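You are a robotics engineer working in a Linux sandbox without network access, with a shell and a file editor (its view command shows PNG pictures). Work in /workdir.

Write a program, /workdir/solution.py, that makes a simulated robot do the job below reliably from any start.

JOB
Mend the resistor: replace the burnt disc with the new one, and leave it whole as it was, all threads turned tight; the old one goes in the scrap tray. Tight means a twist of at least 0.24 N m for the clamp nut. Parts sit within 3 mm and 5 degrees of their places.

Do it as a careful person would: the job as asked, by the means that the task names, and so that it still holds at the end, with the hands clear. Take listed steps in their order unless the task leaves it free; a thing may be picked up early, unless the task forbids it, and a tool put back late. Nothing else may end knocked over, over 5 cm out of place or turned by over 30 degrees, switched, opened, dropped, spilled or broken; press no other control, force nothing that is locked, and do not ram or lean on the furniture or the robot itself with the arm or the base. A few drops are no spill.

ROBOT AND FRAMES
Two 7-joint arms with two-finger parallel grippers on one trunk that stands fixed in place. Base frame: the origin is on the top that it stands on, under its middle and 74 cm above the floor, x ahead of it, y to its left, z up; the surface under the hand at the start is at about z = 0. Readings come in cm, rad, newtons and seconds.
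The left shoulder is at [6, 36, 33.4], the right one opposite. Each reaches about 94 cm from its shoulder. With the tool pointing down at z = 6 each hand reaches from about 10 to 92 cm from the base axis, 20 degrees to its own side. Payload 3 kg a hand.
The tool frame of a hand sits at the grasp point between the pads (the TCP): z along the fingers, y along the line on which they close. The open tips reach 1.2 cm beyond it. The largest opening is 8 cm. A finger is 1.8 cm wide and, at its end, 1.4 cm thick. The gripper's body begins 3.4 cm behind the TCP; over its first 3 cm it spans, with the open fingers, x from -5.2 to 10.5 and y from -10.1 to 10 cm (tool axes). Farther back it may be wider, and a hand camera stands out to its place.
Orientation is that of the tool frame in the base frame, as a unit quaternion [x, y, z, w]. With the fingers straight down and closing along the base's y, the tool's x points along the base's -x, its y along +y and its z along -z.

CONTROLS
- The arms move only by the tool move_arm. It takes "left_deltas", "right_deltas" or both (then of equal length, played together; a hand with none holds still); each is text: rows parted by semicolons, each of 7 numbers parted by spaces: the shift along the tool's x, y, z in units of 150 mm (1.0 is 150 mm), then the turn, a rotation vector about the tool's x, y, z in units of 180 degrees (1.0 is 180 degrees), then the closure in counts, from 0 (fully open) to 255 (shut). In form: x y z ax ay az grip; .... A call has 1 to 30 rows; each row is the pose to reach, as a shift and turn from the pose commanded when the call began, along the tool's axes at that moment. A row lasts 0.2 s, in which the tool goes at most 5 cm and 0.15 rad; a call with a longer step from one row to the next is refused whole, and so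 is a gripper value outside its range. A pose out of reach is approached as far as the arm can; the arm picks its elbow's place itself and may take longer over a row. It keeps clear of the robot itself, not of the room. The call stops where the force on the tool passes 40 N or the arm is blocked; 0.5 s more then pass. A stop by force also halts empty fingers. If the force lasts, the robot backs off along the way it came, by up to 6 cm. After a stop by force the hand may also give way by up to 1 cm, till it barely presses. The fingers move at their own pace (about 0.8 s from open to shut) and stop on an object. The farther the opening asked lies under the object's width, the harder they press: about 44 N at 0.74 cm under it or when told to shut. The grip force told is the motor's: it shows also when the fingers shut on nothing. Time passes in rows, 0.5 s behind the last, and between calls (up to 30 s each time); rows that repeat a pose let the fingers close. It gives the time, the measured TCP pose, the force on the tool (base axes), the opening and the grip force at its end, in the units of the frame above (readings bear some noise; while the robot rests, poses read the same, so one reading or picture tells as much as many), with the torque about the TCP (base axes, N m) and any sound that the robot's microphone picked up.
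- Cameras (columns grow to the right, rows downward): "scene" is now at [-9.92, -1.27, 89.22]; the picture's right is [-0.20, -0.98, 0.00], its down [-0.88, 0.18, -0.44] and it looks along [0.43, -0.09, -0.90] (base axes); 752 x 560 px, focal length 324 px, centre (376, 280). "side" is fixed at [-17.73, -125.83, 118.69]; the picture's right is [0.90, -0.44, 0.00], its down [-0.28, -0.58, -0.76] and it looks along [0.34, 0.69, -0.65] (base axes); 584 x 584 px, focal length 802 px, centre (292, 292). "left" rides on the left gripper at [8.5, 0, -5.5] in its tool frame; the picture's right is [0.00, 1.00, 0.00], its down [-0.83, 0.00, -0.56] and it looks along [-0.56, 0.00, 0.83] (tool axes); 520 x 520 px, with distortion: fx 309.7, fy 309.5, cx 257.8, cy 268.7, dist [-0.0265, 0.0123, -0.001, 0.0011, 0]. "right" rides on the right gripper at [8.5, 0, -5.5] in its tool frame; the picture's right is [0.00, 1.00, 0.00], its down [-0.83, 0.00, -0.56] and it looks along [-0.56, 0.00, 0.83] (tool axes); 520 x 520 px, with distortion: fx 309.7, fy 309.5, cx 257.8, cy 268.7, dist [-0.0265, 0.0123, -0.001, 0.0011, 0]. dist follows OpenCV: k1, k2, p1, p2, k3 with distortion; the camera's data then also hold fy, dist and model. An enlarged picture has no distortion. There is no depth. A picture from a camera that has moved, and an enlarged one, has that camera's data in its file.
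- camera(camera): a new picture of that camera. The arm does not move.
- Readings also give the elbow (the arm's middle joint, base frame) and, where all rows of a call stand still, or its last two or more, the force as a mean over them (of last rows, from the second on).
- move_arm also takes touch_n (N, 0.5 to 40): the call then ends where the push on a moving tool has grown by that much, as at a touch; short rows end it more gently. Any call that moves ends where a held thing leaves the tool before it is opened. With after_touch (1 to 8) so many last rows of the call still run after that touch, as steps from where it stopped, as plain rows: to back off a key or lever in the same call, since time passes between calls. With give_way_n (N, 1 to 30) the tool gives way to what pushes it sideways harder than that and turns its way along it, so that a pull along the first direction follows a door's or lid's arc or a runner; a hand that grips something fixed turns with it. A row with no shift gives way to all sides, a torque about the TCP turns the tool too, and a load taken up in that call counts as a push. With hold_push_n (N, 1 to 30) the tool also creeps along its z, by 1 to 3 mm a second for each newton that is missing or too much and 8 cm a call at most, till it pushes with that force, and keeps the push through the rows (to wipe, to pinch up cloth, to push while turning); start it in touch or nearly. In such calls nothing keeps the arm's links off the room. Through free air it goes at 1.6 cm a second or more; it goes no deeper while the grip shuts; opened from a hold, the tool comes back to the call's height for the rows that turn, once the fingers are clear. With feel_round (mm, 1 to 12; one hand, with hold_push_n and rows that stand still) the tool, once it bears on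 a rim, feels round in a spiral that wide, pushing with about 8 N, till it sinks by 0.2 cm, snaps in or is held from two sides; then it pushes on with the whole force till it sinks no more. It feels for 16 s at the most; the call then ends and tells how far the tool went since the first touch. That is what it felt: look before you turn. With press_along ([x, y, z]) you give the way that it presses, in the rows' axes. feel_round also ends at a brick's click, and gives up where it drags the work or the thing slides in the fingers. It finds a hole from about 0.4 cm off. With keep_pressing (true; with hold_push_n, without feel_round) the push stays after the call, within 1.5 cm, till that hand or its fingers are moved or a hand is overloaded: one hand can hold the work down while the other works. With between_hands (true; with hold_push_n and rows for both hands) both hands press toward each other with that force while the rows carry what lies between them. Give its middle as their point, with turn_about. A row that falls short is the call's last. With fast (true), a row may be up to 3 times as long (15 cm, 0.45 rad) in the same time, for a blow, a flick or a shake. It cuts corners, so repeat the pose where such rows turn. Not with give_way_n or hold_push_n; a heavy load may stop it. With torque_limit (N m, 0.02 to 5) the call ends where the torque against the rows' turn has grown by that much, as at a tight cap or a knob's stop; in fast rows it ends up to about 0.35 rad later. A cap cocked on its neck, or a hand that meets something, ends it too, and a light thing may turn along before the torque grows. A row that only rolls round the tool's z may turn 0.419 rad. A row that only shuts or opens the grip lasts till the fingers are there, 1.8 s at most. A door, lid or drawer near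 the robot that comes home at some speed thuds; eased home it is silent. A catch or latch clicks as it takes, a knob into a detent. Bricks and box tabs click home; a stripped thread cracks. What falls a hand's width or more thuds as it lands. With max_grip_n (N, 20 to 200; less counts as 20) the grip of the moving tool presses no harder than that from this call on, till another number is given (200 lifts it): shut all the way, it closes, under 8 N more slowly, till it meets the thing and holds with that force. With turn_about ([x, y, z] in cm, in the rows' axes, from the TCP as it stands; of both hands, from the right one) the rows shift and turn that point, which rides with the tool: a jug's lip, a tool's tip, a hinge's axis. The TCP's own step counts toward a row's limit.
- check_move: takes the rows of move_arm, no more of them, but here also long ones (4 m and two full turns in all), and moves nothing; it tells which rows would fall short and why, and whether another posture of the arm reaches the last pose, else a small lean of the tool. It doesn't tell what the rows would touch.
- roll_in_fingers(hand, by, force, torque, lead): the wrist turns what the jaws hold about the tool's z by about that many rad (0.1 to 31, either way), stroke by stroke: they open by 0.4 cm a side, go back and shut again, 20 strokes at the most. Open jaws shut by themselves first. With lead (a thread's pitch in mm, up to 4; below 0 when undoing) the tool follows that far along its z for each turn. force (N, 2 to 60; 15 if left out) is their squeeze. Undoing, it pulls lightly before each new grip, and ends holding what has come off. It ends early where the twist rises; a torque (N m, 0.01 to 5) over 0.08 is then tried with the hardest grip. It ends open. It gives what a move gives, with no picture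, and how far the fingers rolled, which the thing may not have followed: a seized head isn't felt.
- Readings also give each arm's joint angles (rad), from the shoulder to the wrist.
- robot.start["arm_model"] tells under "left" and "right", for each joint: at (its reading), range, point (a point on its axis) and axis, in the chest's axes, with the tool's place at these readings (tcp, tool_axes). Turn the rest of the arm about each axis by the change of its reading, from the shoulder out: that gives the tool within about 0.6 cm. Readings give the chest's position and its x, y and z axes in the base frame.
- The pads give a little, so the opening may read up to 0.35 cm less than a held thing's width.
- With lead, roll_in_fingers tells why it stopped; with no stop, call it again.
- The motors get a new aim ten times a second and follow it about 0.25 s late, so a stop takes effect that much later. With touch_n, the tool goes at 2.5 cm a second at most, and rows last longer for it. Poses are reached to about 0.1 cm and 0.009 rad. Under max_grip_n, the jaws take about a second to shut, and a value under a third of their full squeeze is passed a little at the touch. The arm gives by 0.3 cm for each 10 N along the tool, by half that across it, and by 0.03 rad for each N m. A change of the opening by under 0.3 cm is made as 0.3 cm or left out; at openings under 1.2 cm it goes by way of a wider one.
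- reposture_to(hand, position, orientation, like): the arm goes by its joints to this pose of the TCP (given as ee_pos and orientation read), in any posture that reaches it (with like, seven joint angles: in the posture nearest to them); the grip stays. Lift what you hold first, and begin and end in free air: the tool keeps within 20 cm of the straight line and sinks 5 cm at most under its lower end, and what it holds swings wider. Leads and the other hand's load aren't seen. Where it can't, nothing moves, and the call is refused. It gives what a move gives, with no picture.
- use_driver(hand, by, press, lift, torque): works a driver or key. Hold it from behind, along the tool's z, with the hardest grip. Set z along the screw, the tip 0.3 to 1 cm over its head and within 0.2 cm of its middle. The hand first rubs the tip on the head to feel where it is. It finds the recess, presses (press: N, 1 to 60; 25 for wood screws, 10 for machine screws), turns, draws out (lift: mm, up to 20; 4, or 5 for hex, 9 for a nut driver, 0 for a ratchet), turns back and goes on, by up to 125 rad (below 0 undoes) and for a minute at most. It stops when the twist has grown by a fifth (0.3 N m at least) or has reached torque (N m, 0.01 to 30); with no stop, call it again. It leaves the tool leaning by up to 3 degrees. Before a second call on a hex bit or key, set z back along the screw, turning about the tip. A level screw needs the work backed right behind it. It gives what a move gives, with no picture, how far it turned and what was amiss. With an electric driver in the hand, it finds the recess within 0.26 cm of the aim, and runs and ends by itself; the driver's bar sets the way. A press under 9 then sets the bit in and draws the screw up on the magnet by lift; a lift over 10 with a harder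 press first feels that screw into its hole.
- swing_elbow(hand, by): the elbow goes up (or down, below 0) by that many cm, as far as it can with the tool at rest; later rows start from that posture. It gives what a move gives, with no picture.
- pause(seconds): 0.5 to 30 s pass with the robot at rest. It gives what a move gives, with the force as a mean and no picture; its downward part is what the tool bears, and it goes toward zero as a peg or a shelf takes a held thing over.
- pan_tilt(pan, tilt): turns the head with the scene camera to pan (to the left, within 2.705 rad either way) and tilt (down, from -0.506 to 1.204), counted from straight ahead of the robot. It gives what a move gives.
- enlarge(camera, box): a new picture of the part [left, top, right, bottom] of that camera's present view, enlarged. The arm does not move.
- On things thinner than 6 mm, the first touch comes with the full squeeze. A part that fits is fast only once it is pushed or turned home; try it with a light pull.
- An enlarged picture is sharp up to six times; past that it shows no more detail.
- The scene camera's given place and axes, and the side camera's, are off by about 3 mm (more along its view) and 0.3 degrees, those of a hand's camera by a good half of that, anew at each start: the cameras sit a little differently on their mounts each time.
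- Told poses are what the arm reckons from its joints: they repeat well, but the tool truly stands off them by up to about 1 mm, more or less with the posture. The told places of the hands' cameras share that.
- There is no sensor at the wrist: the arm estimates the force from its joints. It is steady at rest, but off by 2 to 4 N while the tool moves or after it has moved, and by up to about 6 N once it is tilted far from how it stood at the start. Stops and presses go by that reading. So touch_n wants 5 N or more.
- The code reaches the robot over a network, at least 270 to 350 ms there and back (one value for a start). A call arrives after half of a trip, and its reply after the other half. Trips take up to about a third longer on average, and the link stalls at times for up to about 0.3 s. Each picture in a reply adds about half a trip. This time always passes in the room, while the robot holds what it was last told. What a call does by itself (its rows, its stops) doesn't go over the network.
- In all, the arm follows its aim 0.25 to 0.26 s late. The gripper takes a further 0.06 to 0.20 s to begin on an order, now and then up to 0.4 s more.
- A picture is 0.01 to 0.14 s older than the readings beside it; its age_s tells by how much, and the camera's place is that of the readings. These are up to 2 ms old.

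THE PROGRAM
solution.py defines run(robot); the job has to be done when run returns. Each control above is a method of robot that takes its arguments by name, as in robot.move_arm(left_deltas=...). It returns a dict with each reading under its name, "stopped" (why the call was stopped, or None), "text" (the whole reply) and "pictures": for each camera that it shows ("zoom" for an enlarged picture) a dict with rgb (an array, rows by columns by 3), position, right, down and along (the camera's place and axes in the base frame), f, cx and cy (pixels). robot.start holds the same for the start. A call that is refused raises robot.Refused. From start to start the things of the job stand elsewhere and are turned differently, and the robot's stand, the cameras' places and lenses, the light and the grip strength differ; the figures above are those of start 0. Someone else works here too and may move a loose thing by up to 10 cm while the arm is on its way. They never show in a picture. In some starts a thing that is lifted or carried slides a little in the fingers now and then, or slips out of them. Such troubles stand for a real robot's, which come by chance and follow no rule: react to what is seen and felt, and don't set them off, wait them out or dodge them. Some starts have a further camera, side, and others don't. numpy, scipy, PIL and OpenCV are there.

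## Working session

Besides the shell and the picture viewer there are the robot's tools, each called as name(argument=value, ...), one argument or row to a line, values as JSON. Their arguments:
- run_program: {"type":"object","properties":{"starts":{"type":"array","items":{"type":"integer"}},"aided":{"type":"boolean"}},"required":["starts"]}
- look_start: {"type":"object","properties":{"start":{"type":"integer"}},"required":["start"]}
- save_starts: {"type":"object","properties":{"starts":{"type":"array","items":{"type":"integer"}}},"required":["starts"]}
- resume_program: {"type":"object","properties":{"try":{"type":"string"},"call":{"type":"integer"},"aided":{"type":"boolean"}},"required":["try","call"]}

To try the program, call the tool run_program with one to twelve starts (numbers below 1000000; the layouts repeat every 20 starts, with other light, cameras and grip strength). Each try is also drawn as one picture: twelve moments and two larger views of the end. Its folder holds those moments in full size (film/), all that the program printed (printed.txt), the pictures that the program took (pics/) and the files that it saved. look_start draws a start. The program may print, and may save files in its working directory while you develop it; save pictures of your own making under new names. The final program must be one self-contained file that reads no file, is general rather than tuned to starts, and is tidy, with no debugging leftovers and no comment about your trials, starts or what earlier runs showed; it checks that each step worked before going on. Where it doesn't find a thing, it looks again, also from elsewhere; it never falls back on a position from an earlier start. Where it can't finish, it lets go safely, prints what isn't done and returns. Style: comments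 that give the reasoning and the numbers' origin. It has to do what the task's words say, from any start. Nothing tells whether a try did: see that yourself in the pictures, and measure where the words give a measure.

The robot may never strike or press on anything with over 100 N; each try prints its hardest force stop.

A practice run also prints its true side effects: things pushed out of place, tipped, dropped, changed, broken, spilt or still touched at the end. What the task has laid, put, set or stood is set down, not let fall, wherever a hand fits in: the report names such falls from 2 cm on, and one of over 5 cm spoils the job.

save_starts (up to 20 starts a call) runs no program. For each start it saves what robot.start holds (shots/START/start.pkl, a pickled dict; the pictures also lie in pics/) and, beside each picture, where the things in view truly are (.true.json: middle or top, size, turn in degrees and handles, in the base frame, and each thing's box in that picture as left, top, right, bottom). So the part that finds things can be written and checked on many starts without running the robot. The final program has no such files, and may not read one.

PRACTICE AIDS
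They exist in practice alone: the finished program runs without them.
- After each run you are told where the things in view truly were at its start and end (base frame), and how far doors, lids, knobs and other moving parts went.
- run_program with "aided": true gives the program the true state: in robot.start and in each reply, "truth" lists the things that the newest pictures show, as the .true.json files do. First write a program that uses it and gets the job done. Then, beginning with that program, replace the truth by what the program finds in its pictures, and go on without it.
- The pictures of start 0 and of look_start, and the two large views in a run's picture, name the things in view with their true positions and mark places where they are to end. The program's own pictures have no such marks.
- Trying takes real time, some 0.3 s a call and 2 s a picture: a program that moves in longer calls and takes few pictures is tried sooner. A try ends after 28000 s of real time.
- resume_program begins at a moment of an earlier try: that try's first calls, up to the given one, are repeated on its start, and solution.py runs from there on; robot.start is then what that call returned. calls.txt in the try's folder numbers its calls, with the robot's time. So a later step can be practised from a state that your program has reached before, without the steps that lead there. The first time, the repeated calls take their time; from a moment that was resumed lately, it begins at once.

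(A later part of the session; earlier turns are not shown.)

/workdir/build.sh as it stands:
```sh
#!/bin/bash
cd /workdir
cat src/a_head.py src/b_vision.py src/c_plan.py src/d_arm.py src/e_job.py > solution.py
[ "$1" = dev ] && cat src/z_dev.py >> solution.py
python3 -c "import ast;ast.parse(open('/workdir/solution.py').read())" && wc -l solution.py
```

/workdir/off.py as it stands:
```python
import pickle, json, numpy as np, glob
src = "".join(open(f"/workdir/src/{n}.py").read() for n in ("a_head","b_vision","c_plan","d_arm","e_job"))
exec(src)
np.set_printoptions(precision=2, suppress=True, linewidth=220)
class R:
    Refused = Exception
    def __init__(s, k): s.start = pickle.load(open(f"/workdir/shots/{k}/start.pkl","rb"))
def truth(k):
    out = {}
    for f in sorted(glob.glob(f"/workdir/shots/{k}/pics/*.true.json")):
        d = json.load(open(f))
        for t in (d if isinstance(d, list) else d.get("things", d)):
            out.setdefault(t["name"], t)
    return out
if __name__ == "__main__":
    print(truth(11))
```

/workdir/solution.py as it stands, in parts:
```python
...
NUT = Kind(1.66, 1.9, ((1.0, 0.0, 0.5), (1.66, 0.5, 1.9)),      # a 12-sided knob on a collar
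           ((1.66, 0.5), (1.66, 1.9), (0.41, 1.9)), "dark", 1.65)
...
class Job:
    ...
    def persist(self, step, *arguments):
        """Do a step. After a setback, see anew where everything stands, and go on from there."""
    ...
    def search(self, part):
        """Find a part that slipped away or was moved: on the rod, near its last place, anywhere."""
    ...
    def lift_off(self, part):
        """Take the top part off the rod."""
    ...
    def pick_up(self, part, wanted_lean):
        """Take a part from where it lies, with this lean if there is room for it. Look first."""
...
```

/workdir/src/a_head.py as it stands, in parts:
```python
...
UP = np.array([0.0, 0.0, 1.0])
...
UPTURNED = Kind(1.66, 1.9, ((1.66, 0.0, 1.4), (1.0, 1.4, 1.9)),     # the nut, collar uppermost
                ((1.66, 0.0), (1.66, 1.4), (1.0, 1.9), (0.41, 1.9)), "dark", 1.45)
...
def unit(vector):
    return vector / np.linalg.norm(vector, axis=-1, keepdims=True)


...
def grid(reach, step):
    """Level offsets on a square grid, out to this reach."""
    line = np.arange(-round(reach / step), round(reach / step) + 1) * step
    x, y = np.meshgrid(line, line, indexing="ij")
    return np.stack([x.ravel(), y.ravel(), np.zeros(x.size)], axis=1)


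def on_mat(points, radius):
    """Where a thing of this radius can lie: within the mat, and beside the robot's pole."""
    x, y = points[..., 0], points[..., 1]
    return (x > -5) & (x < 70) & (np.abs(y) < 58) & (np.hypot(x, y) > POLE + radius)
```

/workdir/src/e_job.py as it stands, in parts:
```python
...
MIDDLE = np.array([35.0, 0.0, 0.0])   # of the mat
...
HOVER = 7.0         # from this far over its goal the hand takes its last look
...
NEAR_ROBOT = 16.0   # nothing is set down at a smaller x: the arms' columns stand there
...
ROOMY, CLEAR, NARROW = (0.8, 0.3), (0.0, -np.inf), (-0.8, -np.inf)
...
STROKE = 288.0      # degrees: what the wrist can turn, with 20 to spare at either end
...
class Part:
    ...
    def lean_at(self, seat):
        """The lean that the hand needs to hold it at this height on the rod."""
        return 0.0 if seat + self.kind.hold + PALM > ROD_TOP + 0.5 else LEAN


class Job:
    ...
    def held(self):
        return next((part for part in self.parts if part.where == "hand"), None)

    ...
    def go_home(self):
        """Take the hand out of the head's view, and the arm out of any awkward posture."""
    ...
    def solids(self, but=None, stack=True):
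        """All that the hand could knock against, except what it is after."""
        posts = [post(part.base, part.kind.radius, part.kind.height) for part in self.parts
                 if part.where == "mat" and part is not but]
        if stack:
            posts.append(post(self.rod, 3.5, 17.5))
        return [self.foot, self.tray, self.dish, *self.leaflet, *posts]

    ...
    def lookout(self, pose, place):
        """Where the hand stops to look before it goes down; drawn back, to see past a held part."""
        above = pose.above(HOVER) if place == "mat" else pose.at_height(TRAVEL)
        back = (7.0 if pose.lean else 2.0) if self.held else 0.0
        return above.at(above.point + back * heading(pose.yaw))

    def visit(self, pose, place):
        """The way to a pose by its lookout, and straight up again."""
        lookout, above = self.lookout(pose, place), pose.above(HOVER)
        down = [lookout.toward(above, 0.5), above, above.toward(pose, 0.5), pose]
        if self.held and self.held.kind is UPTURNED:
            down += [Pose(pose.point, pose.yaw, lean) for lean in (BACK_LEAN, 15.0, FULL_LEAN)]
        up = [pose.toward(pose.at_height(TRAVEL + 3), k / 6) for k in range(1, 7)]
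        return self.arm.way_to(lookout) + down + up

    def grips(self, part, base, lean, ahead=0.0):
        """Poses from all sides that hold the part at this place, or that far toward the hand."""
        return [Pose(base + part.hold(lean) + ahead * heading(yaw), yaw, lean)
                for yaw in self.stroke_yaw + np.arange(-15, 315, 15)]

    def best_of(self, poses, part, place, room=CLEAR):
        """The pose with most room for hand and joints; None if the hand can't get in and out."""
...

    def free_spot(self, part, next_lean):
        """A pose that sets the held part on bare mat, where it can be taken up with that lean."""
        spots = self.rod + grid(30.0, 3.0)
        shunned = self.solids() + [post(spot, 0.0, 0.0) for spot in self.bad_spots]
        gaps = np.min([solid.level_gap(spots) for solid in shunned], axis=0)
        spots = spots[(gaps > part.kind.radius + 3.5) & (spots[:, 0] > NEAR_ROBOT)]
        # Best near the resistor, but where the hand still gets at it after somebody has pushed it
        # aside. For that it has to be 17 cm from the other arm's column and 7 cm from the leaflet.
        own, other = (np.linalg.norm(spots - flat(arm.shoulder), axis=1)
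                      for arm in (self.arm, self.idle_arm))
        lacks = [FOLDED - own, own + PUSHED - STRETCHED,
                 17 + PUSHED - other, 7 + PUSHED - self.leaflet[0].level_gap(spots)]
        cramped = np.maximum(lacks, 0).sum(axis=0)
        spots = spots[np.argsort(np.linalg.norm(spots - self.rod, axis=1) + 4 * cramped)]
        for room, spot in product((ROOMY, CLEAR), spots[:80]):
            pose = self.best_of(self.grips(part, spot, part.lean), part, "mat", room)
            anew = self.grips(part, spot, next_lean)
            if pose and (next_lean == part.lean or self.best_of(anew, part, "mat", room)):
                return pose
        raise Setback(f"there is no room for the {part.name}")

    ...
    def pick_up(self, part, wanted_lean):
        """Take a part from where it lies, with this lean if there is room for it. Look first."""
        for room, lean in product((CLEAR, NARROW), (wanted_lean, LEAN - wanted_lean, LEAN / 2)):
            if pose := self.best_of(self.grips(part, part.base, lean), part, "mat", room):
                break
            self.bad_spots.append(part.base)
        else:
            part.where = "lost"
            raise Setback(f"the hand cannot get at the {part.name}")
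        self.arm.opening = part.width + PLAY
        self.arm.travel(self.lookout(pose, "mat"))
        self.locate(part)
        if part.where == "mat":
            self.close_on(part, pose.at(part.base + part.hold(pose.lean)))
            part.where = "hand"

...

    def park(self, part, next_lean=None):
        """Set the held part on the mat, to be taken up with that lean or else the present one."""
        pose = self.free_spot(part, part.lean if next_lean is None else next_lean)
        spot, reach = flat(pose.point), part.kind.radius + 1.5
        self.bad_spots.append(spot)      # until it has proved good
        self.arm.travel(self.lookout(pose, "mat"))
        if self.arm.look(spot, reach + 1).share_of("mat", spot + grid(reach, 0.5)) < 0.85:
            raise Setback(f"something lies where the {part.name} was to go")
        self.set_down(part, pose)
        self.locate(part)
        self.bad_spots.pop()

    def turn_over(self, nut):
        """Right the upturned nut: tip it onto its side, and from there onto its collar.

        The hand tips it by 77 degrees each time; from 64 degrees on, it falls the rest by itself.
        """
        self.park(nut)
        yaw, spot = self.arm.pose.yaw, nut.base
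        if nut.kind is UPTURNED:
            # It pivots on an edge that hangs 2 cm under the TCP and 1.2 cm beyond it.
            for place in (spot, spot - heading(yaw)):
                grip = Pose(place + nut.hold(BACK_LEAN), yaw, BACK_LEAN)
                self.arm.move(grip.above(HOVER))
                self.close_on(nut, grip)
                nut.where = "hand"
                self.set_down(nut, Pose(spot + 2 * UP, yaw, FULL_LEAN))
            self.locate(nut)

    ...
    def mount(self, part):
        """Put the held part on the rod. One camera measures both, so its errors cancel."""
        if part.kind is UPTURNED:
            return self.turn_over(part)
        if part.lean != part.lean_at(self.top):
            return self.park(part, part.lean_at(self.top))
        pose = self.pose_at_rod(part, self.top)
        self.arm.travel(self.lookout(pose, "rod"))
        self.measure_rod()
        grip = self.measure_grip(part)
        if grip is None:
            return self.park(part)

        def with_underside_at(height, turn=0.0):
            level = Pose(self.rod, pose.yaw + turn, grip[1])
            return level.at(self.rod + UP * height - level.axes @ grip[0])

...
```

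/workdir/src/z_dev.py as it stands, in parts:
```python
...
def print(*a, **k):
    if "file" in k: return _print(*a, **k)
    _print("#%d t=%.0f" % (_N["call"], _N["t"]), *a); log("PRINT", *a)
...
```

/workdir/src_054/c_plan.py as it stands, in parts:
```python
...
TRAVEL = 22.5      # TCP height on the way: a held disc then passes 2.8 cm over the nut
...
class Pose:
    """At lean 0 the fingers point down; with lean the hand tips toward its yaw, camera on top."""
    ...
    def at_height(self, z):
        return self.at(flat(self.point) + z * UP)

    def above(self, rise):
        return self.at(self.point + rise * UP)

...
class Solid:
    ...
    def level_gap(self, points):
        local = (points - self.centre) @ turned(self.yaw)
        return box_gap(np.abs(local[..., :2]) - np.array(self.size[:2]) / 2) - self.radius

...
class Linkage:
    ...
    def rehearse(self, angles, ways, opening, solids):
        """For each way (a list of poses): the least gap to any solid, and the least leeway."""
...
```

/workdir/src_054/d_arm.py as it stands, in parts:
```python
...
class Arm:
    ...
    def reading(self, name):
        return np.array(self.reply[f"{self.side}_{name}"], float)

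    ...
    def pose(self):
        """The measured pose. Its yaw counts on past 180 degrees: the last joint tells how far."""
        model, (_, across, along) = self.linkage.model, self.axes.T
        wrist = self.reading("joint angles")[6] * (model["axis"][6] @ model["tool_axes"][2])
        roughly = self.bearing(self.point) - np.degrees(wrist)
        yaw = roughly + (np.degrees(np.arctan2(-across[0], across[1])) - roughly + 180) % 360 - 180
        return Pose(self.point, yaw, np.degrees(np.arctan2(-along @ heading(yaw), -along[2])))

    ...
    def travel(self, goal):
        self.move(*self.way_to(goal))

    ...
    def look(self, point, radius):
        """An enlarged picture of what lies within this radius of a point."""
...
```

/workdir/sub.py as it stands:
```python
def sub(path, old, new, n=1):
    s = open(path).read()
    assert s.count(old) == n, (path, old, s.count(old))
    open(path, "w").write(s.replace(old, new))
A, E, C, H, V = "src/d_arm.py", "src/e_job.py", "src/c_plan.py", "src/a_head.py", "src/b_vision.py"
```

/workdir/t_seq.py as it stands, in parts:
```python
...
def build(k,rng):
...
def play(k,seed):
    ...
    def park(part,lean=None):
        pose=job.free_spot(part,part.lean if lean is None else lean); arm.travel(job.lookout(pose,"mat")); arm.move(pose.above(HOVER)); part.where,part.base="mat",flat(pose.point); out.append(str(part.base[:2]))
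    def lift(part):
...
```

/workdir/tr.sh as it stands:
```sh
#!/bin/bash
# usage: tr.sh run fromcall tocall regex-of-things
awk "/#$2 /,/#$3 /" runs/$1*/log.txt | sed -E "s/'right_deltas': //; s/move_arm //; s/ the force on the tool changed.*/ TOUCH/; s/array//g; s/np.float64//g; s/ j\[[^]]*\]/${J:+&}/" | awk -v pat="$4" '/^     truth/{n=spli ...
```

```bash
cd /workdir && grep "check_move" runs/055_start9/log.txt | sed 's/#[0-9]* //' | sed -E 's/[0-9]+\.[0-9]+/N/g' | sort | uniq -c | sort -rn | head -20; J=1 W=250 ./tr.sh 055_start9 88 136 "clamp nut" | head -130
```

```text
     20   check_move {'right_deltas': '24 rows'} right hand would fall short: row 9, 10, 11, 12, 13, 14, 15, 16, 17, 18, 19, 20, 21, 22, 23, 24 (row 9: joint 2, 4 at its end (1 is at the shoulder); s
     12   check_move {'right_deltas': '24 rows'} right hand would fall short: row 8, 9, 10, 11, 12, 13, 14, 15, 16, 17, 18, 19, 20, 21, 22, 23, 24 (row 8: joint 2, 4 at its end (1 is at the shoulder)
      8   check_move {'right_deltas': '24 rows'} right hand would fall short: row 9, 10, 11, 12, 13, 14, 15, 16, 17, 18, 19, 20, 21, 22, 23, 24 (row 9: the arm would meet the other arm; short by N 
      8   check_move {'right_deltas': '24 rows'} right hand would fall short: row 8, 9, 10, 11, 12, 13, 14, 15, 16, 17, 18, 19, 20, 21, 22, 23, 24 (row 8: the arm would meet the other arm; short by 0
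      8   check_move {'right_deltas': '24 rows'} right hand would fall short: row 18, 19 (row 18: the arm is stretched; short by N cm and N rad; another posture of the arm reaches the last pose
      6   check_move {'right_deltas': '24 rows'} right hand would fall short: row 9, 10, 11, 12, 13, 14, 15, 16, 17, 18, 19, 20, 21, 22, 23, 24 (row 9: joint 2, 4, 7 at its end (1 is at the shoulder)
      6   check_move {'right_deltas': '24 rows'} right hand would fall short: row 8, 9, 10, 11, 12, 13, 14, 15, 16, 17, 18, 19, 20, 21, 22, 23, 24 (row 8: the arm would meet the other arm; short by 3
      4   check_move {'right_deltas': '24 rows'} right hand would fall short: row 17, 18, 19 (row 17: the arm is stretched; short by N cm and N rad; another posture of the arm reaches the last 
      3   check_move {'right_deltas': '24 rows'} right hand would fall short: row 4, 5, 6, 7, 8, 9, 10, 11, 12, 13, 14, 15, 16, 17, 18, 19, 20, 21, 22, 23, 24 (row 4: the arm would meet the other arm
      3   check_move {'right_deltas': '21 rows'} every row is in reach
      2   check_move {'right_deltas': '24 rows'} right hand would fall short: row 9, 10, 11, 12, 13, 14, 15, 16, 20, 21, 22, 23, 24 (row 9: joint 2, 4 at its end (1 is at the shoulder); short by N 
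      2   check_move {'right_deltas': '24 rows'} right hand would fall short: row 9, 10, 11, 12, 13, 14, 15, 16, 18, 19, 20, 21, 22, 23, 24 (row 9: joint 2, 4 at its end (1 is at the shoulder); short
      2   check_move {'right_deltas': '24 rows'} right hand would fall short: row 9, 10, 11, 12, 13, 14, 15, 16, 17, 18, 20, 21, 22, 23, 24 (row 9: joint 2, 4 at its end (1 is at the shoulder); short
      2   check_move {'right_deltas': '24 rows'} right hand would fall short: row 8, 9, 10, 11, 12, 13, 14, 15, 16, 17, 18, 19, 20, 21, 22, 23, 24 (row 8: the arm would meet the robot's body; short b
      2   check_move {'right_deltas': '24 rows'} right hand would fall short: row 8, 9, 10, 11, 12, 13, 14, 15, 16, 17, 18, 19, 20, 21, 22, 23, 24 (row 8: the arm would meet the other arm; short by 2
      2   check_move {'right_deltas': '24 rows'} right hand would fall short: row 8, 9, 10, 11, 12, 13, 14, 15, 16, 17, 18, 19, 20, 21, 22, 23, 24 (row 8: the arm would meet the other arm; short by 1
      2   check_move {'right_deltas': '24 rows'} right hand would fall short: row 8, 9, 10, 11, 12, 13, 14, 15, 16, 17, 18, 19, 20, 21, 22, 23, 24 (row 8: joint 2, 4, 7 at its end (1 is at the should
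      2   check_move {'right_deltas': '24 rows'} right hand would fall short: row 7, 8, 9, 10, 11, 12, 13, 14, 15, 16, 17, 18, 19, 20, 21, 22, 23, 24 (row 7: the arm would meet the other arm; short b
      2   check_move {'right_deltas': '24 rows'} right hand would fall short: row 18, 19 (row 18: the arm would meet the robot's body; short by N cm and N rad; another posture of the arm reache
      2   check_move {'right_deltas': '24 rows'} right hand would fall short: row 18 (row 18: the arm would meet the robot's body; short by N cm and N rad; another posture of the arm reaches th
  #88 172.2 {'1 rows'} p[17.03, 11.55, 1.68] F[-1.2, -1.2, -0.3] Tz 0.05 w3.19 j[ 0.68  0.6   0.55  2.33 -0.82  0.41 -2.  ]  
        T; clamp nut [17.1, 11.6, 1.0] 44.0 t0
PRINT round 0 seen as NUT
turn_over(clamp nut)
park(clamp nut)
free_spot(clamp nut, 0.0)
  #89 check_move {'24 rows'} right hand would fall short: row 4, 5, 6, 7, 8, 9, 10, 11, 12, 13, 14, 15, 16, 17, 18, 19, 20, 21, 22, 23, 24 (row 4: the arm would meet the other arm
  #90 check_move {'24 rows'} right hand would fall short: row 4, 5, 6, 7, 8, 9, 10, 11, 12, 13, 14, 15, 16, 17, 18, 19, 20, 21, 22, 23, 24 (row 4: the arm would meet the other arm
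  #91 check_move {'24 rows'} right hand would fall short: row 4, 5, 6, 7, 8, 9, 10, 11, 12, 13, 14, 15, 16, 17, 18, 19, 20, 21, 22, 23, 24 (row 4: the arm would meet the other arm
  #92 check_move {'24 rows'} right hand would fall short: row 18, 19 (row 18: the arm is stretched; short by 0.1 cm and 0.541 rad; another posture of the arm reaches the last pose
  #93 check_move {'24 rows'} right hand would fall short: row 18, 19 (row 18: the arm is stretched; short by 0.1 cm and 0.663 rad; another posture of the arm reaches the last pose
  #94 check_move {'24 rows'} right hand would fall short: row 18, 19 (row 18: the arm is stretched; short by 0.0 cm and 0.733 rad; another posture of the arm reaches the last pose
  #95 check_move {'24 rows'} right hand would fall short: row 18, 19 (row 18: the arm is stretched; short by 0.2 cm and 0.785 rad; another posture of the arm reaches the last pose
  #96 check_move {'24 rows'} right hand would fall short: row 18, 19 (row 18: the arm is stretched; short by 0.0 cm and 0.262 rad; another posture of the arm reaches the last pose
  #97 check_move {'24 rows'} right hand would fall short: row 18, 19 (row 18: the arm is stretched; short by 0.0 cm and 0.663 rad; another posture of the arm reaches the last pose
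  #98 check_move {'24 rows'} every row is in reach
   free_spot -> Pose(point=([40.96, 29.48,  1.45]), yaw=(149.63890250741554), lean=0.0)
  #99 191.6 {'23 rows'} p[39.22, 30.52, 15.53] F[-1.3, -1.6, 0.4] Tz 0.04 w3.19 j[ 0.72  0.89  0.56  1.3  -0.48  1.09 -1.27]  
        T; clamp nut [39.3, 30.5, 14.9] -31.0 t0
  #100 192.8 {'2 rows'} p[39.25, 30.45, 8.54] F[-0.7, -0.6, 0.6] Tz -0.01 w3.19 j[ 0.74  1.    0.52  1.29 -0.52  0.98 -1.26]  
        T; clamp nut [39.3, 30.5, 7.9] -31.0 t0
  #101 enlarge {'camera': 'right', 'box': [174, 136, 343, 305]} 
        T; clamp nut [39.3, 30.4, 7.7] -31.0 t0
set_down(clamp nut, Pose(point=([40.96, 29.48,  1.45]), yaw=(149.63890250741554), lean=0.0))
  #102 194.7 {'2 rows'} p[40.99, 29.46, 4.9] F[-0.2, -0.8, 0.5] Tz -0.01 w3.19 j[ 0.73  1.06  0.49  1.28 -0.54  0.94 -1.28]  
        T; clamp nut [41.0, 29.5, 4.2] -31.0 t0
  #103 196.6 {'1 rows', 'touch_n': 6.0} p[40.97, 29.49, 2.22] F[-1.3, -0.9, -0.4] Tz 0.01 w3.19 j[ 0.75  1.11  0.48  1.25 -0.55  0.91 -1.28]  
        T; clamp nut [41.0, 29.5, 1.5] -31.0 t0
  #104 198.5 {'8 rows', 'touch_n': 6.0} p[40.96, 29.55, 1.63] F[-1.3, -0.8, 0.5] Tz 0.01 w3.19 j[ 0.76  1.12  0.47  1.24 -0.55  0.9  -1.27] stopped in row 5 (right hand): TOUCH
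        T; clamp nut [41.0, 29.6, 1.0] -31.0 t0
  #105 199.8 {'1 rows'} p[40.94, 29.49, 1.62] F[-0.7, -0.7, 0.4] Tz 0.09 w4.67 j[ 0.75  1.12  0.47  1.24 -0.55  0.9  -1.27]  
  #106 201.0 {'2 rows'} p[40.94, 29.35, 8.44] F[-2.2, 0.5, 0.0] Tz -0.02 w4.67 j[ 0.72  0.99  0.51  1.31 -0.52  0.97 -1.28]  
locate(clamp nut)
  #107 enlarge {'camera': 'right', 'box': [173, 184, 339, 349]} 
     fits [([41.006, 29.55, -0.016], (0.95)), ([41.006, 29.55, -0.016], (0.95))]
     fits [([40.846, 29.627, -0.236], (0.53)), ([40.981, 29.561, -0.024], (0.51))]
   -> mat [41.01 29.55  0.  ]
  #108 203.3 {'4 rows'} p[40.95, 29.66, 8.65] F[-0.5, -0.1, -0.5] Tz 0.08 w4.67 j[ 0.5   1.11  0.74  1.28 -0.26  0.97 -1.55]  
close_on(clamp nut, Pose(point=([41.01, 29.55,  1.65]), yaw=(149.3691963080504), lean=-25.0))
  #109 204.4 {'1 rows'} p[41.11, 29.52, 8.64] F[-0.3, 0.3, -1.1] Tz 0.04 w4.67 j[ 0.5   1.11  0.73  1.28 -0.26  0.96 -1.54]  
  #110 208.1 {'2 rows', 'touch_n': 6.0} p[40.92, 29.59, 1.67] F[-0.8, -0.3, 0.0] Tz -0.04 w4.67 j[ 0.54  1.24  0.69  1.23 -0.28  0.89 -1.58]  
  #111 209.8 {'1 rows'} p[40.95, 29.57, 1.68] F[-0.7, -0.3, 0.3] Tz -0.04 w3.15 j[ 0.54  1.24  0.69  1.23 -0.28  0.89 -1.58]  
set_down(clamp nut, Pose(point=([41.01, 29.55,  2.  ]), yaw=(149.3691963080504), lean=52.0))
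  #112 212.9 {'11 rows'} p[41.01, 29.63, 5.7] F[-2.1, -2.7, 1.4] Tz 0.15 w3.15 j[ 1.26  1.22  0.04  0.93 -0.93  1.41 -0.96]  
        T; clamp nut [41.7, 29.2, 5.6] -34.0 t77
  #113 214.9 {'1 rows', 'touch_n': 6.0} p[41.01, 29.45, 2.55] F[-2.8, -1.3, 1.0] Tz 0.22 w3.15 j[ 1.26  1.29  0.04  0.89 -0.94  1.38 -0.95]  
        T; clamp nut [41.7, 29.1, 2.5] -33.0 t77
  #114 217.2 {'7 rows', 'touch_n': 6.0} p[41.01, 29.57, 1.86] F[-2.6, -0.9, 1.7] Tz 0.12 w3.15 j[ 1.26  1.32  0.04  0.85 -0.93  1.39 -0.95] stopped in row 7 (right hand): TOUCH
        T; clamp nut [41.7, 29.2, 1.8] -33.0 t77
  #115 218.6 {'1 rows'} p[41.03, 29.48, 1.86] F[-2.5, -1.1, 0.8] Tz 0.05 w4.67 j[ 1.26  1.31  0.04  0.86 -0.93  1.39 -0.95]  
        T; clamp nut [41.0, 28.9, 1.6] -120.0 t90
  #116 219.9 {'2 rows'} p[41.03, 29.5, 8.96] F[-2.5, -2.2, 1.7] Tz 0.08 w4.67 j[ 1.25  1.13  0.04  1.   -0.93  1.41 -0.96]  
  #117 222.8 {'10 rows'} p[41.83, 29.04, 8.75] F[0.3, 0.7, -1.2] Tz 0.05 w4.67 j[ 0.52  1.08  0.68  1.29 -0.19  0.96 -1.59]  
close_on(clamp nut, Pose(point=([41.87, 29.04,  1.65]), yaw=(149.3691963080504), lean=-25.0))
  #118 223.9 {'1 rows'} p[41.94, 29.01, 8.65] F[-0.2, 0.4, -0.8] Tz 0.07 w4.67 j[ 0.52  1.08  0.68  1.28 -0.18  0.96 -1.59]  
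  #119 227.5 {'2 rows', 'touch_n': 6.0} p[41.83, 28.99, 1.63] F[-0.4, -0.2, -0.4] Tz 0.08 w4.67 j[ 0.56  1.21  0.64  1.22 -0.21  0.89 -1.62]  
  #120 229.0 {'1 rows'} p[41.85, 28.99, 1.65] F[-0.4, -0.2, -0.3] Tz 0.1 w3.27 j[ 0.56  1.21  0.64  1.22 -0.21  0.89 -1.62]  
        T; clamp nut [41.3, 29.4, 1.6] -121.0 t90
set_down(clamp nut, Pose(point=([41.01, 29.55,  2.  ]), yaw=(149.3691963080504), lean=52.0))
  #121 232.3 {'11 rows'} p[41.05, 29.56, 5.61] F[-2.1, -1.7, -0.5] Tz 0.23 w3.27 j[ 1.28  1.22 -0.01  0.94 -0.88  1.38 -0.97]  
        T; clamp nut [41.0, 29.6, 4.9] 164.0 t167
  #122 234.3 {'1 rows', 'touch_n': 6.0} p[40.99, 29.61, 2.75] F[-2.9, -2.7, -0.1] Tz 0.23 w3.27 j[ 1.28  1.29 -0.02  0.87 -0.88  1.38 -0.96]  
        T; clamp nut [41.0, 29.7, 2.1] 164.0 t167
  #123 236.7 {'8 rows', 'touch_n': 6.0} p[41.06, 29.63, 1.96] F[-2.4, -2.8, 0.9] Tz 0.2 w3.27 j[ 1.28  1.31 -0.02  0.85 -0.88  1.37 -0.96] stopped in row 8 (right hand): TOUCH
        T; clamp nut [41.0, 29.7, 1.3] 164.0 t167
  #124 237.9 {'1 rows'} p[41.02, 29.48, 1.93] F[-2.1, -2.5, 1.0] Tz 0.18 w4.67 j[ 1.28  1.31 -0.02  0.87 -0.88  1.37 -0.96]  
        T; clamp nut [41.0, 29.4, 1.0] 165.0 t180
  #125 239.3 {'2 rows'} p[40.92, 29.44, 9.0] F[-2.3, -1.5, 0.8] Tz 0.08 w4.67 j[ 1.29  1.13 -0.01  1.02 -0.88  1.39 -0.98]  
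locate(clamp nut)
  #126 enlarge {'camera': 'right', 'box': [180, 311, 332, 463]} 
     fits [([40.992, 29.337, -0.391], (0.9)), ([40.982, 29.338, -0.598], (0.83))]
     fits [([40.986, 29.343, -0.015], (0.71)), ([40.986, 29.343, -0.015], (0.71))]
   -> mat [40.99 29.34 -0.39]
PRINT    after NUT [([41.0, 29.4, 1.0], 180)]
pick_up(clamp nut, 0.0)
  #127 check_move {'21 rows'} every row is in reach
  #128 244.7 {'16 rows'} p[41.03, 29.37, 8.27] F[-0.9, -0.5, 0.5] Tz -0.06 w4.67 j[ 0.85  0.94  0.31  1.32 -0.31  0.93 -1.38]  
locate(clamp nut)
  #129 enlarge {'camera': 'right', 'box': [176, 184, 343, 351]} 
     fits [([40.869, 29.377, -0.206], (0.56)), ([41.022, 29.304, 0.02], (0.51))]
     fits [([41.006, 29.319, -0.02], (0.77)), ([41.006, 29.319, -0.02], (0.77))]
   -> mat [41.01 29.32  0.  ]
close_on(clamp nut, Pose(point=([41.01, 29.32,  1.45]), yaw=(149.63890250741554), lean=0.0))
  #130 246.4 {'1 rows'} p[41.04, 29.36, 8.25] F[-1.1, -0.4, 0.8] Tz -0.05 w4.67 j[ 0.85  0.94  0.31  1.32 -0.31  0.93 -1.38]  
  #131 250.0 {'2 rows', 'touch_n': 6.0} p[40.96, 29.21, 1.4] F[-1.2, -1.0, 0.7] Tz -0.08 w4.67 j[ 0.87  1.07  0.29  1.27 -0.34  0.84 -1.37]  
  #132 251.4 {'1 rows'} p[40.97, 29.22, 1.42] F[-1.2, -0.9, 0.5] Tz -0.08 w3.31 j[ 0.87  1.07  0.29  1.26 -0.34  0.86 -1.37]  
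        T; clamp nut [41.0, 29.3, 1.0] 165.0 t180
PRINT round 1 seen as UPTURNED
turn_over(clamp nut)
park(clamp nut)
free_spot(clamp nut, 0.0)
  #133 check_move {'24 rows'} right hand would fall short: row 8, 9, 10, 11, 12, 13, 14, 15, 16, 17, 18, 19, 20, 21, 22, 23, 24 (row 8: the arm would meet the other arm; short by 0
  #134 check_move {'24 rows'} right hand would fall short: row 9, 10, 11, 12, 13, 14, 15, 16, 17, 18, 19, 20, 21, 22, 23, 24 (row 9: the arm would meet the other arm; short by 3.1 
  #135 check_move {'24 rows'} right hand would fall short: row 8, 9, 10, 11, 12, 13, 14, 15, 16, 17, 18, 19, 20, 21, 22, 23, 24 (row 8: the arm would meet the other arm; short by 0
  #136 check_move {'24 rows'} right hand would fall short: row 18, 19 (row 18: the arm is stretched; short by 0.1 cm and 0.733 rad; another posture of the arm reaches the last pose
```

```bash
cd /workdir && cat > t_turn.py <<'EOF'
import sys, numpy as np, t_seq
from t_seq import *
for k in eval(sys.argv[1]):
    job=build(k,np.random.default_rng(k)); arm=job.arm
    job.go_home(); arm.travel(Pose(job.rod+UP*TRAVEL,job.stroke_yaw+STROKE))
    nut=job.stack.pop(); nut.kind=UPTURNED; nut.where="hand"; job.new_disc.where="rod"
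    print(k,"rod",job.rod,"dish",job.dish.centre,"leaflet",job.leaflet[0].centre,job.leaflet[0].yaw)
    xs=np.arange(62,15,-6.); ys=np.arange(30,-46,-6.)
    print("     "+" ".join("%4d"%y for y in ys))
    for x in xs:
        row=""
        for y in ys:
            spot=np.array([x,y,0.])
            if min(s.level_gap(spot) for s in job.solids())<nut.kind.radius+3.5: row+="    #"; continue
            p=job.best_of(job.grips(nut,spot,0.0),nut,"mat",ROOMY)
            row+=" %4d"%p.yaw if p else "    ."
        print("%4d"%x+row,flush=True)
EOF
(OMP_NUM_THREADS=1 python3 t_turn.py "[9,4,13]" > tmp/a.txt & OMP_NUM_THREADS=1 python3 t_turn.py "[3,14,7]" > tmp/b.txt; wait); cat tmp/a.txt tmp/b.txt
```

```text
9 rod [26.  -0.5  0. ] dish [27.1 19.5  0. ] leaflet [ 53.2 -10.9   0. ] 0.21129588908221275
       30   24   18   12    6    0   -6  -12  -18  -24  -30  -36  -42
  62    .    .    .    #    #    #    #    #    #    #    #    #    .
  56    .    .    .    #    #    #    #    #    #    #    #    #    .
  50    .    .    .    #    #    #    #    #    #    #    #    #    .
  44    .    .    .    #    #    #    #    #    #    #    #    #    .
  38    .    #    #    #    #    #    #    #    #    #    #    #    .
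  32    #    #    #    #    #    #    #    .    #    #    #    #    .
  26    #    #    #    #    #    #    #    #    #    #    #    #    .
  20    #    #    #    #    #    #    #    #    #    #    #    #    .
4 rod [31.  -0.5  0. ] dish [25.4 24.8  0. ] leaflet [58.4  1.9  0. ] 0.7836244316272221
       30   24   18   12    6    0   -6  -12  -18  -24  -30  -36  -42
  62    .    #    #    #    #    #    #    #    #    #    .    .  -36
  56    .    #    #    #    #    #    #    #    #    #    .  -51  -51
  50    .    #    #    #    #    #    #    #    #    #    .  -51    .
  44    .    #    #    #    #    #    #    #    #    #    #    #    .
  38    #    #    .    .    #    #    #    .    #    #    #    #    .
  32    #    #    #    .    #    #    #    #    #    #    #    #    .
  26    #    #    #    #    #    #    #    #    #    #    #    #    .
  20    #    #    #    .    .    .    .    .    .    .    .    .    .
13 rod [26.   4.5  0. ] dish [35.5 36.7  0. ] leaflet [56.8 -1.5  0. ] -8.032458888984962
       30   24   18   12    6    0   -6  -12  -18  -24  -30  -36  -42
  62    .    #    #    #    #    #    #    #    #    #    #    .    .
  56    .    #    #    #    #    #    #    #    #    #    .    .  -42
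  50    .    #    #    #    #    #    #    #    #    #    .  -57    .
  44    #    .    #    #    #    #    #    #    #    #    .    .    .
  38    #    .    .    .    .    .    .    .    #    #    #    .    .
  32    #    .    .    #    #    #    #    .    #    #    #    #    .
  26    #    .    .    #    #    #    #    .    #    #    #    #    .
  20    .    .    .    #    #    #    #    .    #    #    #    .    .
3 rod [31.  -5.5  0. ] dish [21.8 13.2  0. ] leaflet [57.8 -5.2  0. ] -5.730426152549883
       30   24   18   12    6    0   -6  -12  -18  -24  -30  -36  -42
  62    .    .    #    #    #    #    #    #    #    #    #    .    .
  56    .    .    #    #    #    #    #    #    #    #    #    .    .
  50    .    .    #    #    #    #    #    #    #    #    #    .    .
  44  169  169    #    #    #    #    #    #    #    #    #    #    #
  38  199  124    .    .    .    #    #    #    #    #    #    #    #
  32  -10  -10    #    #    .    #    #    #    #    #    #    #    #
  26    .    #    #    #    #    #    #    #    #    #    #    #    #
  20    .    #    #    #    #    .    .    .    .    .    .    .    .
14 rod [31.  -0.5  0. ] dish [22.4 26.2  0. ] leaflet [57.5  1.   0. ] 14.04647642732693
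       30   24   18   12    6    0   -6  -12  -18  -24  -30  -36  -42
  62    #    #    #    #    #    #    #    #    #    #    .  -36  -36
  56    .    #    #    #    #    #    #    #    #    #    .  -51  -51
  50    .    #    #    #    #    #    #    #    #    #    .   98    .
  44    .    #    #    #    #    #    #    #    .    .    .    .    .
  38    .    .    #    #    #    #    #    #    .    #    #    #    #
  32    #    #    .    .    #    #    #    #    .    #    #    #    #
  26    #    #    #    .    #    #    #    #    .    #    #    #    #
  20    #    #    #    .    .    .    .    .    .    .    .    .    .
7 rod [26.  -0.5  0. ] dish [23. 16.  0.] leaflet [54.5 -3.2  0. ] -15.984413037102659
       30   24   18   12    6    0   -6  -12  -18  -24  -30  -36  -42
  62    .    .    #    #    #    #    #    #    #    #    #    .    .
  56    .    #    #    #    #    #    #    #    #    #    #    .    .
  50    .    #    #    #    #    #    #    #    #    #    #    .    .
  44  164    .    #    #    #    #    #    #    #    #    .    .    .
  38  194    .    .    .    .    .    #    #    #    #    #    #    .
  32  -15    #    #    #    #    #    #    .    .    #    #    #    .
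  26    .    #    #    #    #    #    #    #    .    #    #    #    .
  20    .    #    #    #    #    #    #    .    .    #    #    #    .
```

```bash
cd /workdir && cat > t_turn.py <<'EOF'
import sys, numpy as np, t_seq
from t_seq import *
for k in eval(sys.argv[1]):
    job=build(k,np.random.default_rng(k)); arm=job.arm
    job.go_home(); arm.travel(Pose(job.rod+UP*TRAVEL,job.stroke_yaw+STROKE))
    nut=job.stack.pop(); nut.kind=UPTURNED; nut.where="hand"; job.new_disc.where="rod"
    print(k,"rod",job.rod,"dish",job.dish.centre,"leaflet",job.leaflet[0].centre,job.leaflet[0].yaw)
    xs=np.arange(66,35,-6.); ys=np.arange(-30,-55,-6.)
    print("     "+" ".join("%9d"%y for y in ys))
    for x in xs:
        row=""
        for y in ys:
            spot=np.array([x,y,0.])
            if min(s.level_gap(spot) for s in job.solids())<nut.kind.radius+3.5: row+="         #"; continue
            p=job.best_of(job.grips(nut,spot,0.0),nut,"mat",CLEAR)
            if p:
                g,l=arm.linkage.rehearse(arm.reading("joint angles"),[job.visit(p,"mat")],4.7,job.solids(nut))
                row+=" %4d/%.2f"%(p.yaw,l[0])
            else: row+="         ."
        print("%4d"%x+row,flush=True)
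EOF
(OMP_NUM_THREADS=1 python3 t_turn.py "[9,4,13]" > tmp/a.txt & OMP_NUM_THREADS=1 python3 t_turn.py "[3,14,7]" > tmp/b.txt; wait); cat tmp/a.txt tmp/b.txt; python3 - <<'EOF'
import sys; sys.path.insert(0,"/workdir")
from off import *
for k in range(20):
    T=truth(k); print(k,T["leaflet"]["centre"],T["leaflet"]["yaw"]+90,T["clamp nut"]["centre"])
EOF
```

```text
9 rod [26.  -0.5  0. ] dish [27.1 19.5  0. ] leaflet [ 53.2 -10.9   0. ] 0.21129588908221275
           -30       -36       -42       -48       -54
  66         #         #         .         .   14/0.24
  60         #         #         .         .    0/0.25
  54         #         #         .         .    0/0.22
  48         #         #         .  -45/0.15    0/0.14
  42         #         #         .  -60/0.08    0/0.04
  36         #         #         .  -60/0.00   44/0.00
4 rod [31.  -0.5  0. ] dish [25.4 24.8  0. ] leaflet [58.4  1.9  0. ] 0.7836244316272221
           -30       -36       -42       -48       -54
  66         .         .  -36/0.42  113/0.39   98/0.37
  60         .  -36/0.41  -36/0.37   98/0.36   98/0.33
  54         .  -51/0.37  -51/0.33   83/0.31   83/0.28
  48  -66/0.33  -66/0.29  -66/0.25   83/0.23   68/0.21
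  42         #         #   23/0.02   68/0.15   68/0.13
  36         #         #  -66/0.02   53/0.05   53/0.04
13 rod [26.   4.5  0. ] dish [35.5 36.7  0. ] leaflet [56.8 -1.5  0. ] -8.032458888984962
           -30       -36       -42       -48       -54
  66         .         .  -12/0.26   17/0.39  107/0.35
  60         .         .  -42/0.37   17/0.36  107/0.32
  54         .         .  -42/0.30   17/0.29   92/0.24
  48         .  -57/0.27  -57/0.24   17/0.19   77/0.18
  42         .         .  -42/0.02   62/0.12   62/0.09
  36         #  -57/0.00   77/0.03   47/0.02   17/0.00
3 rod [31.  -5.5  0. ] dish [21.8 13.2  0. ] leaflet [57.8 -5.2  0. ] -5.730426152549883
           -30       -36       -42       -48       -54
  66         #         .         .    4/0.30  109/0.31
  60         #         .         .    4/0.31   94/0.28
  54         #         .  -40/0.28  -40/0.25   79/0.24
  48         #         .  -70/0.22  -70/0.19   79/0.18
  42         #         #         #         .   64/0.11
  36         #         #         #  -70/0.03   49/0.04
14 rod [31.  -0.5  0. ] dish [22.4 26.2  0. ] leaflet [57.5  1.   0. ] 14.04647642732693
           -30       -36       -42       -48       -54
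  66         .         .  -36/0.42  113/0.40   98/0.37
  60         .  -36/0.42  -36/0.37   98/0.36   98/0.33
  54         .  -51/0.37   98/0.34   83/0.31   83/0.28
  48         .  -66/0.29  -66/0.25   83/0.23   68/0.21
  42         #         #   23/0.02   23/0.16   68/0.13
  36         #         #         #   68/0.05   53/0.04
7 rod [26.  -0.5  0. ] dish [23. 16.  0.] leaflet [54.5 -3.2  0. ] -15.984413037102659
           -30       -36       -42       -48       -54
  66         .         .         .   14/0.32   29/0.31
  60         #         .  224/0.00   14/0.30  104/0.26
  54         #         .  -45/0.26  -45/0.23   89/0.21
  48         #         .  -60/0.23  -60/0.20   74/0.18
  42         .  -60/0.18  -60/0.14  -60/0.11   59/0.11
  36         #         #  -60/0.02   59/0.02   44/0.00
0 [58.9, -15.3, 13.3] 4.0 [31.0, -5.5, 16.5]
1 [54.8, -6.7, 13.3] -1.0 [31.0, -10.5, 16.5]
2 [52.5, -15.7, 13.3] 14.0 [26.0, -5.5, 16.5]
3 [56.2, -4.7, 13.3] -4.0 [31.0, -5.5, 16.5]
4 [55.8, 1.8, 13.3] 4.0 [31.0, -0.5, 16.5]
5 [57.2, -1.4, 13.3] 11.0 [31.0, -0.5, 16.5]
6 [55.5, -7.3, 13.3] -7.0 [31.0, 4.5, 16.5]
7 [51.6, -3.3, 13.3] -15.0 [26.0, -0.5, 16.5]
8 [56.3, 3.8, 13.3] -3.0 [26.0, 4.5, 16.5]
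9 [49.9, -11.1, 13.3] 1.0 [26.0, -0.5, 16.5]
10 [57.8, 4.7, 13.3] 7.0 [31.0, -0.5, 16.5]
11 [54.9, -16.6, 13.3] -10.0 [31.0, -5.5, 16.5]
12 [59.5, -10.2, 13.3] -4.0 [31.0, -5.5, 16.5]
13 [52.6, -1.1, 13.3] -7.0 [26.0, 4.5, 16.5]
14 [54.6, -0.1, 13.3] 12.0 [31.0, -0.5, 16.5]
15 [61.9, -7.2, 13.3] 1.0 [31.0, -0.5, 16.5]
16 [59.5, -9.2, 13.3] -1.0 [31.0, -5.5, 16.5]
17 [54.1, -11.7, 13.3] 0.0 [31.0, -5.5, 16.5]
18 [56.8, 3.8, 13.3] -3.0 [31.0, -0.5, 16.5]
19 [51.5, 6.4, 13.3] 0.0 [21.0, 4.5, 16.5]
```

View /workdir/runs/055_start9/film.png

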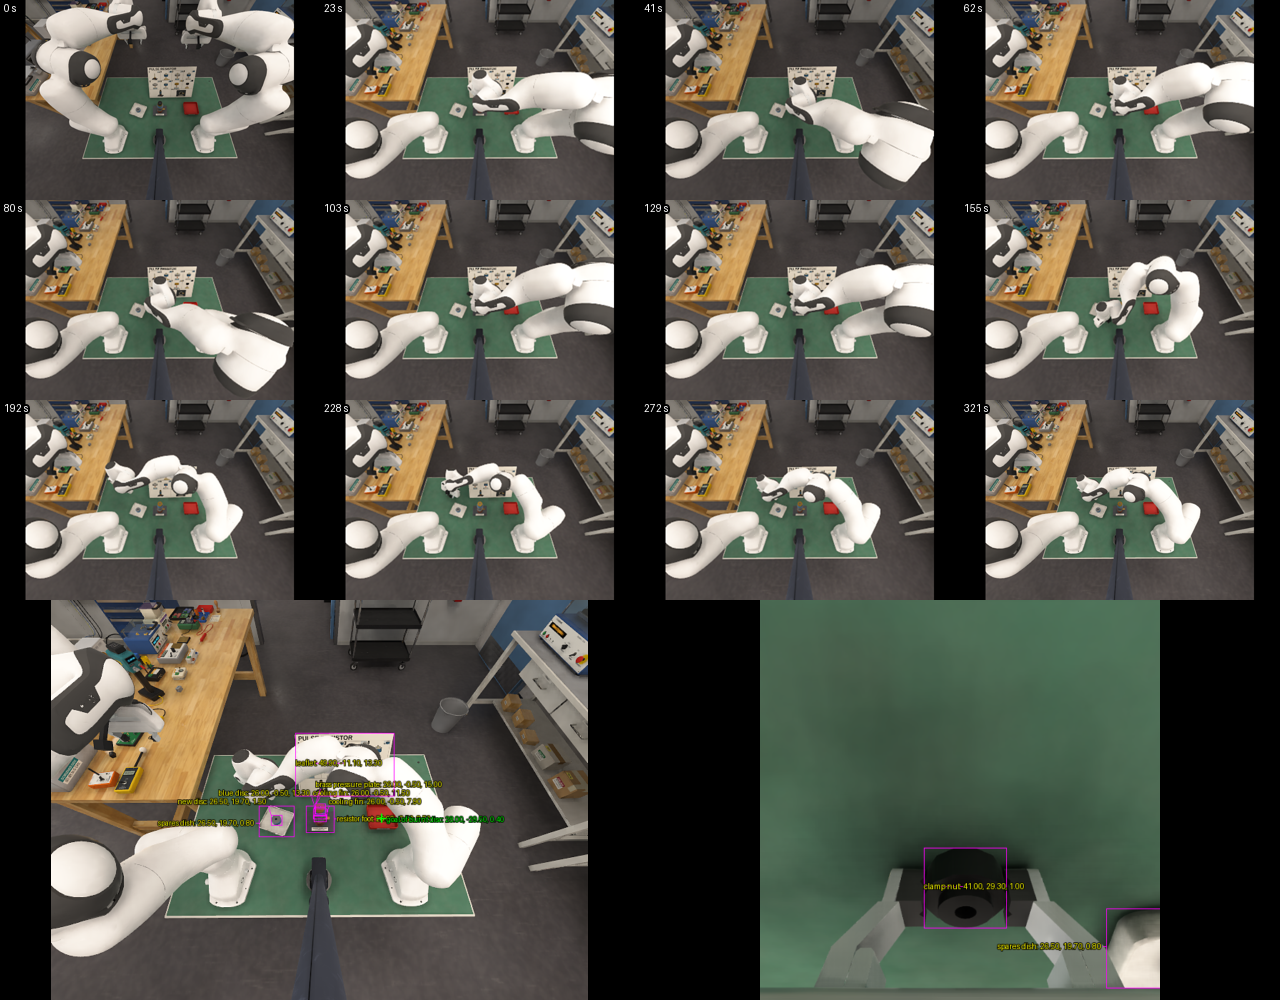

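```bash
cd /workdir && cat > ed.py <<'EOF'
from sub import *
sub(E,'''        above = pose.above(HOVER) if place == "mat" else pose.at_height(TRAVEL)
''','''        above = pose.at_height(TRAVEL) if place in ("rod", "tray") else pose.above(HOVER)
''')
sub(E,'''        if self.held and self.held.kind is UPTURNED:
''','''        if place == "open mat":      # there the hand is to tip to and fro
''')
sub(E,'''    def free_spot(self, part, next_lean):
        """A pose that sets the held part on bare mat, where it can be taken up with that lean."""
        spots = self.rod + grid(30.0, 3.0)
''','''    def free_spot(self, part, next_lean, place):
        """A pose that sets the held part on bare mat, where it can be taken up with that lean."""
        spots = self.rod + (grid(55.0, 5.0) if place == "open mat" else grid(30.0, 3.0))
        spots = spots[on_mat(spots + 5 * unit(spots - MIDDLE), 0.0) & (spots[:, 0] > NEAR_ROBOT)]
''')
sub(E,'''        spots = spots[(gaps > part.kind.radius + 3.5) & (spots[:, 0] > NEAR_ROBOT)]
''','''        spots = spots[gaps > part.kind.radius + 3.5]
''')
sub(E,'''            pose = self.best_of(self.grips(part, spot, part.lean), part, "mat", room)
''','''            pose = self.best_of(self.grips(part, spot, part.lean), part, place, room)
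''')
sub(E,'''    def park(self, part, next_lean=None):''','''    def park(self, part, next_lean=None, place="mat"):''')
sub(E,'''part.lean if next_lean is None else next_lean)''','''part.lean if next_lean is None else next_lean, place)''')
sub(E,'''        self.arm.travel(self.lookout(pose, "mat"))
        if self.arm.look(spot''','''        self.arm.travel(self.lookout(pose, place))
        if self.arm.look(spot''')
sub(E,'''        self.park(nut)
        yaw, spot''','''        self.park(nut, place="open mat")
        yaw, spot''')
sub(E,'''        if part.kind is UPTURNED:
            return self.turn_over(part)
        if part.lean != part.lean_at(self.top):
            return self.park(part, part.lean_at(self.top))
''','''        if part.lean != part.lean_at(self.top):
            return self.park(part, part.lean_at(self.top))
        if part.kind is UPTURNED:
            return self.turn_over(part)
''')
EOF
python3 ed.py && sed -i 's/pose=job.free_spot(part,part.lean if lean is None else lean)/pose=job.free_spot(part,part.lean if lean is None else lean,"mat")/' t_seq.py && cat > t_turn.py <<'EOF'
import sys, numpy as np, t_seq
from t_seq import *
for k in eval(sys.argv[1]):
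    job=build(k,np.random.default_rng(k)); arm=job.arm
    job.go_home(); arm.travel(Pose(job.rod+UP*TRAVEL,job.stroke_yaw+STROKE))
    nut=job.stack.pop(); nut.kind=UPTURNED; nut.where="hand"; job.new_disc.where="rod"
    n=[0]; bo=job.best_of
    def counted(*a): n[0]+=1; return bo(*a)
    job.best_of=counted; t=time.process_time()
    try:
        p=job.free_spot(nut,0.0,"open mat")
        g,l=arm.linkage.rehearse(arm.reading("joint angles"),[job.visit(p,"open mat")],4.7,job.solids(nut))
        print(k,p.point,round(p.yaw),"gap %.1f leeway %.2f"%(g[0],l[0]),n,"%.0fs"%(time.process_time()-t),flush=True)
    except Setback as e: print(k,e,n,flush=True)
EOF
(OMP_NUM_THREADS=1 python3 t_turn.py "range(10)" > tmp/a.txt & OMP_NUM_THREADS=1 python3 t_turn.py "range(10,20)" > tmp/b.txt; wait); cat tmp/a.txt tmp/b.txt
```

```text
0 [21.   9.5  1.4] 20 gap 1.7 leeway 0.34 [4] 1s
1 [31.  19.5  1.4] 105 gap 2.5 leeway 0.23 [82] 14s
2 [21.   9.5  1.4] -4 gap 0.2 leeway 0.25 [81] 14s
3 [31.  24.5  1.4] -10 gap 1.8 leeway 0.34 [3] 1s
4 [ 51.  -40.5   1.4] 99 gap 1.4 leeway 0.31 [7] 1s
5 [21.  14.5  1.4] 189 gap 1.6 leeway 0.35 [3] 1s
6 [26.  24.5  1.4] 27 gap 1.0 leeway 0.39 [10] 2s
7 [31.  29.5  1.4] 0 gap 2.4 leeway 0.34 [2] 1s
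8 [ 51.  -35.5   1.4] -42 gap 3.8 leeway 0.32 [13] 2s
9 [36.  29.5  1.4] -15 gap 0.4 leeway 0.38 [81] 14s
10 [21.  14.5  1.4] 189 gap 1.6 leeway 0.35 [6] 1s
11 [31.  14.5  1.4] -10 gap 0.9 leeway 0.34 [3] 1s
12 [21.   9.5  1.4] 20 gap 1.5 leeway 0.34 [3] 1s
13 [ 56.  -40.5   1.4] -42 gap 1.3 leeway 0.34 [21] 4s
14 [ 51.  -40.5   1.4] 99 gap 1.2 leeway 0.31 [11] 2s
15 [21.  14.5  1.4] 189 gap 1.6 leeway 0.35 [6] 1s
16 [21.   9.5  1.4] 35 gap 1.0 leeway 0.31 [3] 1s
17 [46.  24.5  1.4] 185 gap 1.7 leeway 0.34 [11] 2s
18 [21.  14.5  1.4] 189 gap 1.6 leeway 0.35 [5] 1s
19 [ 61.  -35.5   1.4] -21 gap 3.3 leeway 0.33 [25] 4s
```

```bash
cd /workdir && cat > src/t_flip.py <<'EOF'


# test: after the nut has come off, turn it upside down on the mat; the job then has to right it
def _test_mend(self):
    self.persist(self.get_ready); self.persist(self.calibrate)
    nut = self.nut
    def tilt(): return [(t["centre"], t["tilt"]) for t in self.arm.reply.get("truth", []) if t["name"] == "clamp nut"]
    def invert():
        while nut.where != "hand":
            if nut.where == "rod": self.lift_off(nut)
            elif nut.where == "lost": self.search(nut)
            else: self.pick_up(nut, 0.0)
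        park = self.park
        def forced(part, **k):
            park(part, **k); part.kind = UPTURNED
        self.park = forced
        try: self.turn_over(nut)
        finally: self.park = park
    self.persist(invert)
    nut.kind = NUT
    print("inverted", tilt())
    self.persist(self.bring, nut, "rod")
    print("mounted", tilt())
    self.persist(self.tighten)
    print("tight", tilt())
    self.go_home()
Job.mend = _test_mend
EOF
./build.sh dev && cat src/t_flip.py >> solution.py && python3 -c "import solution" && echo ok
```

```text
1494 solution.py
ok
```

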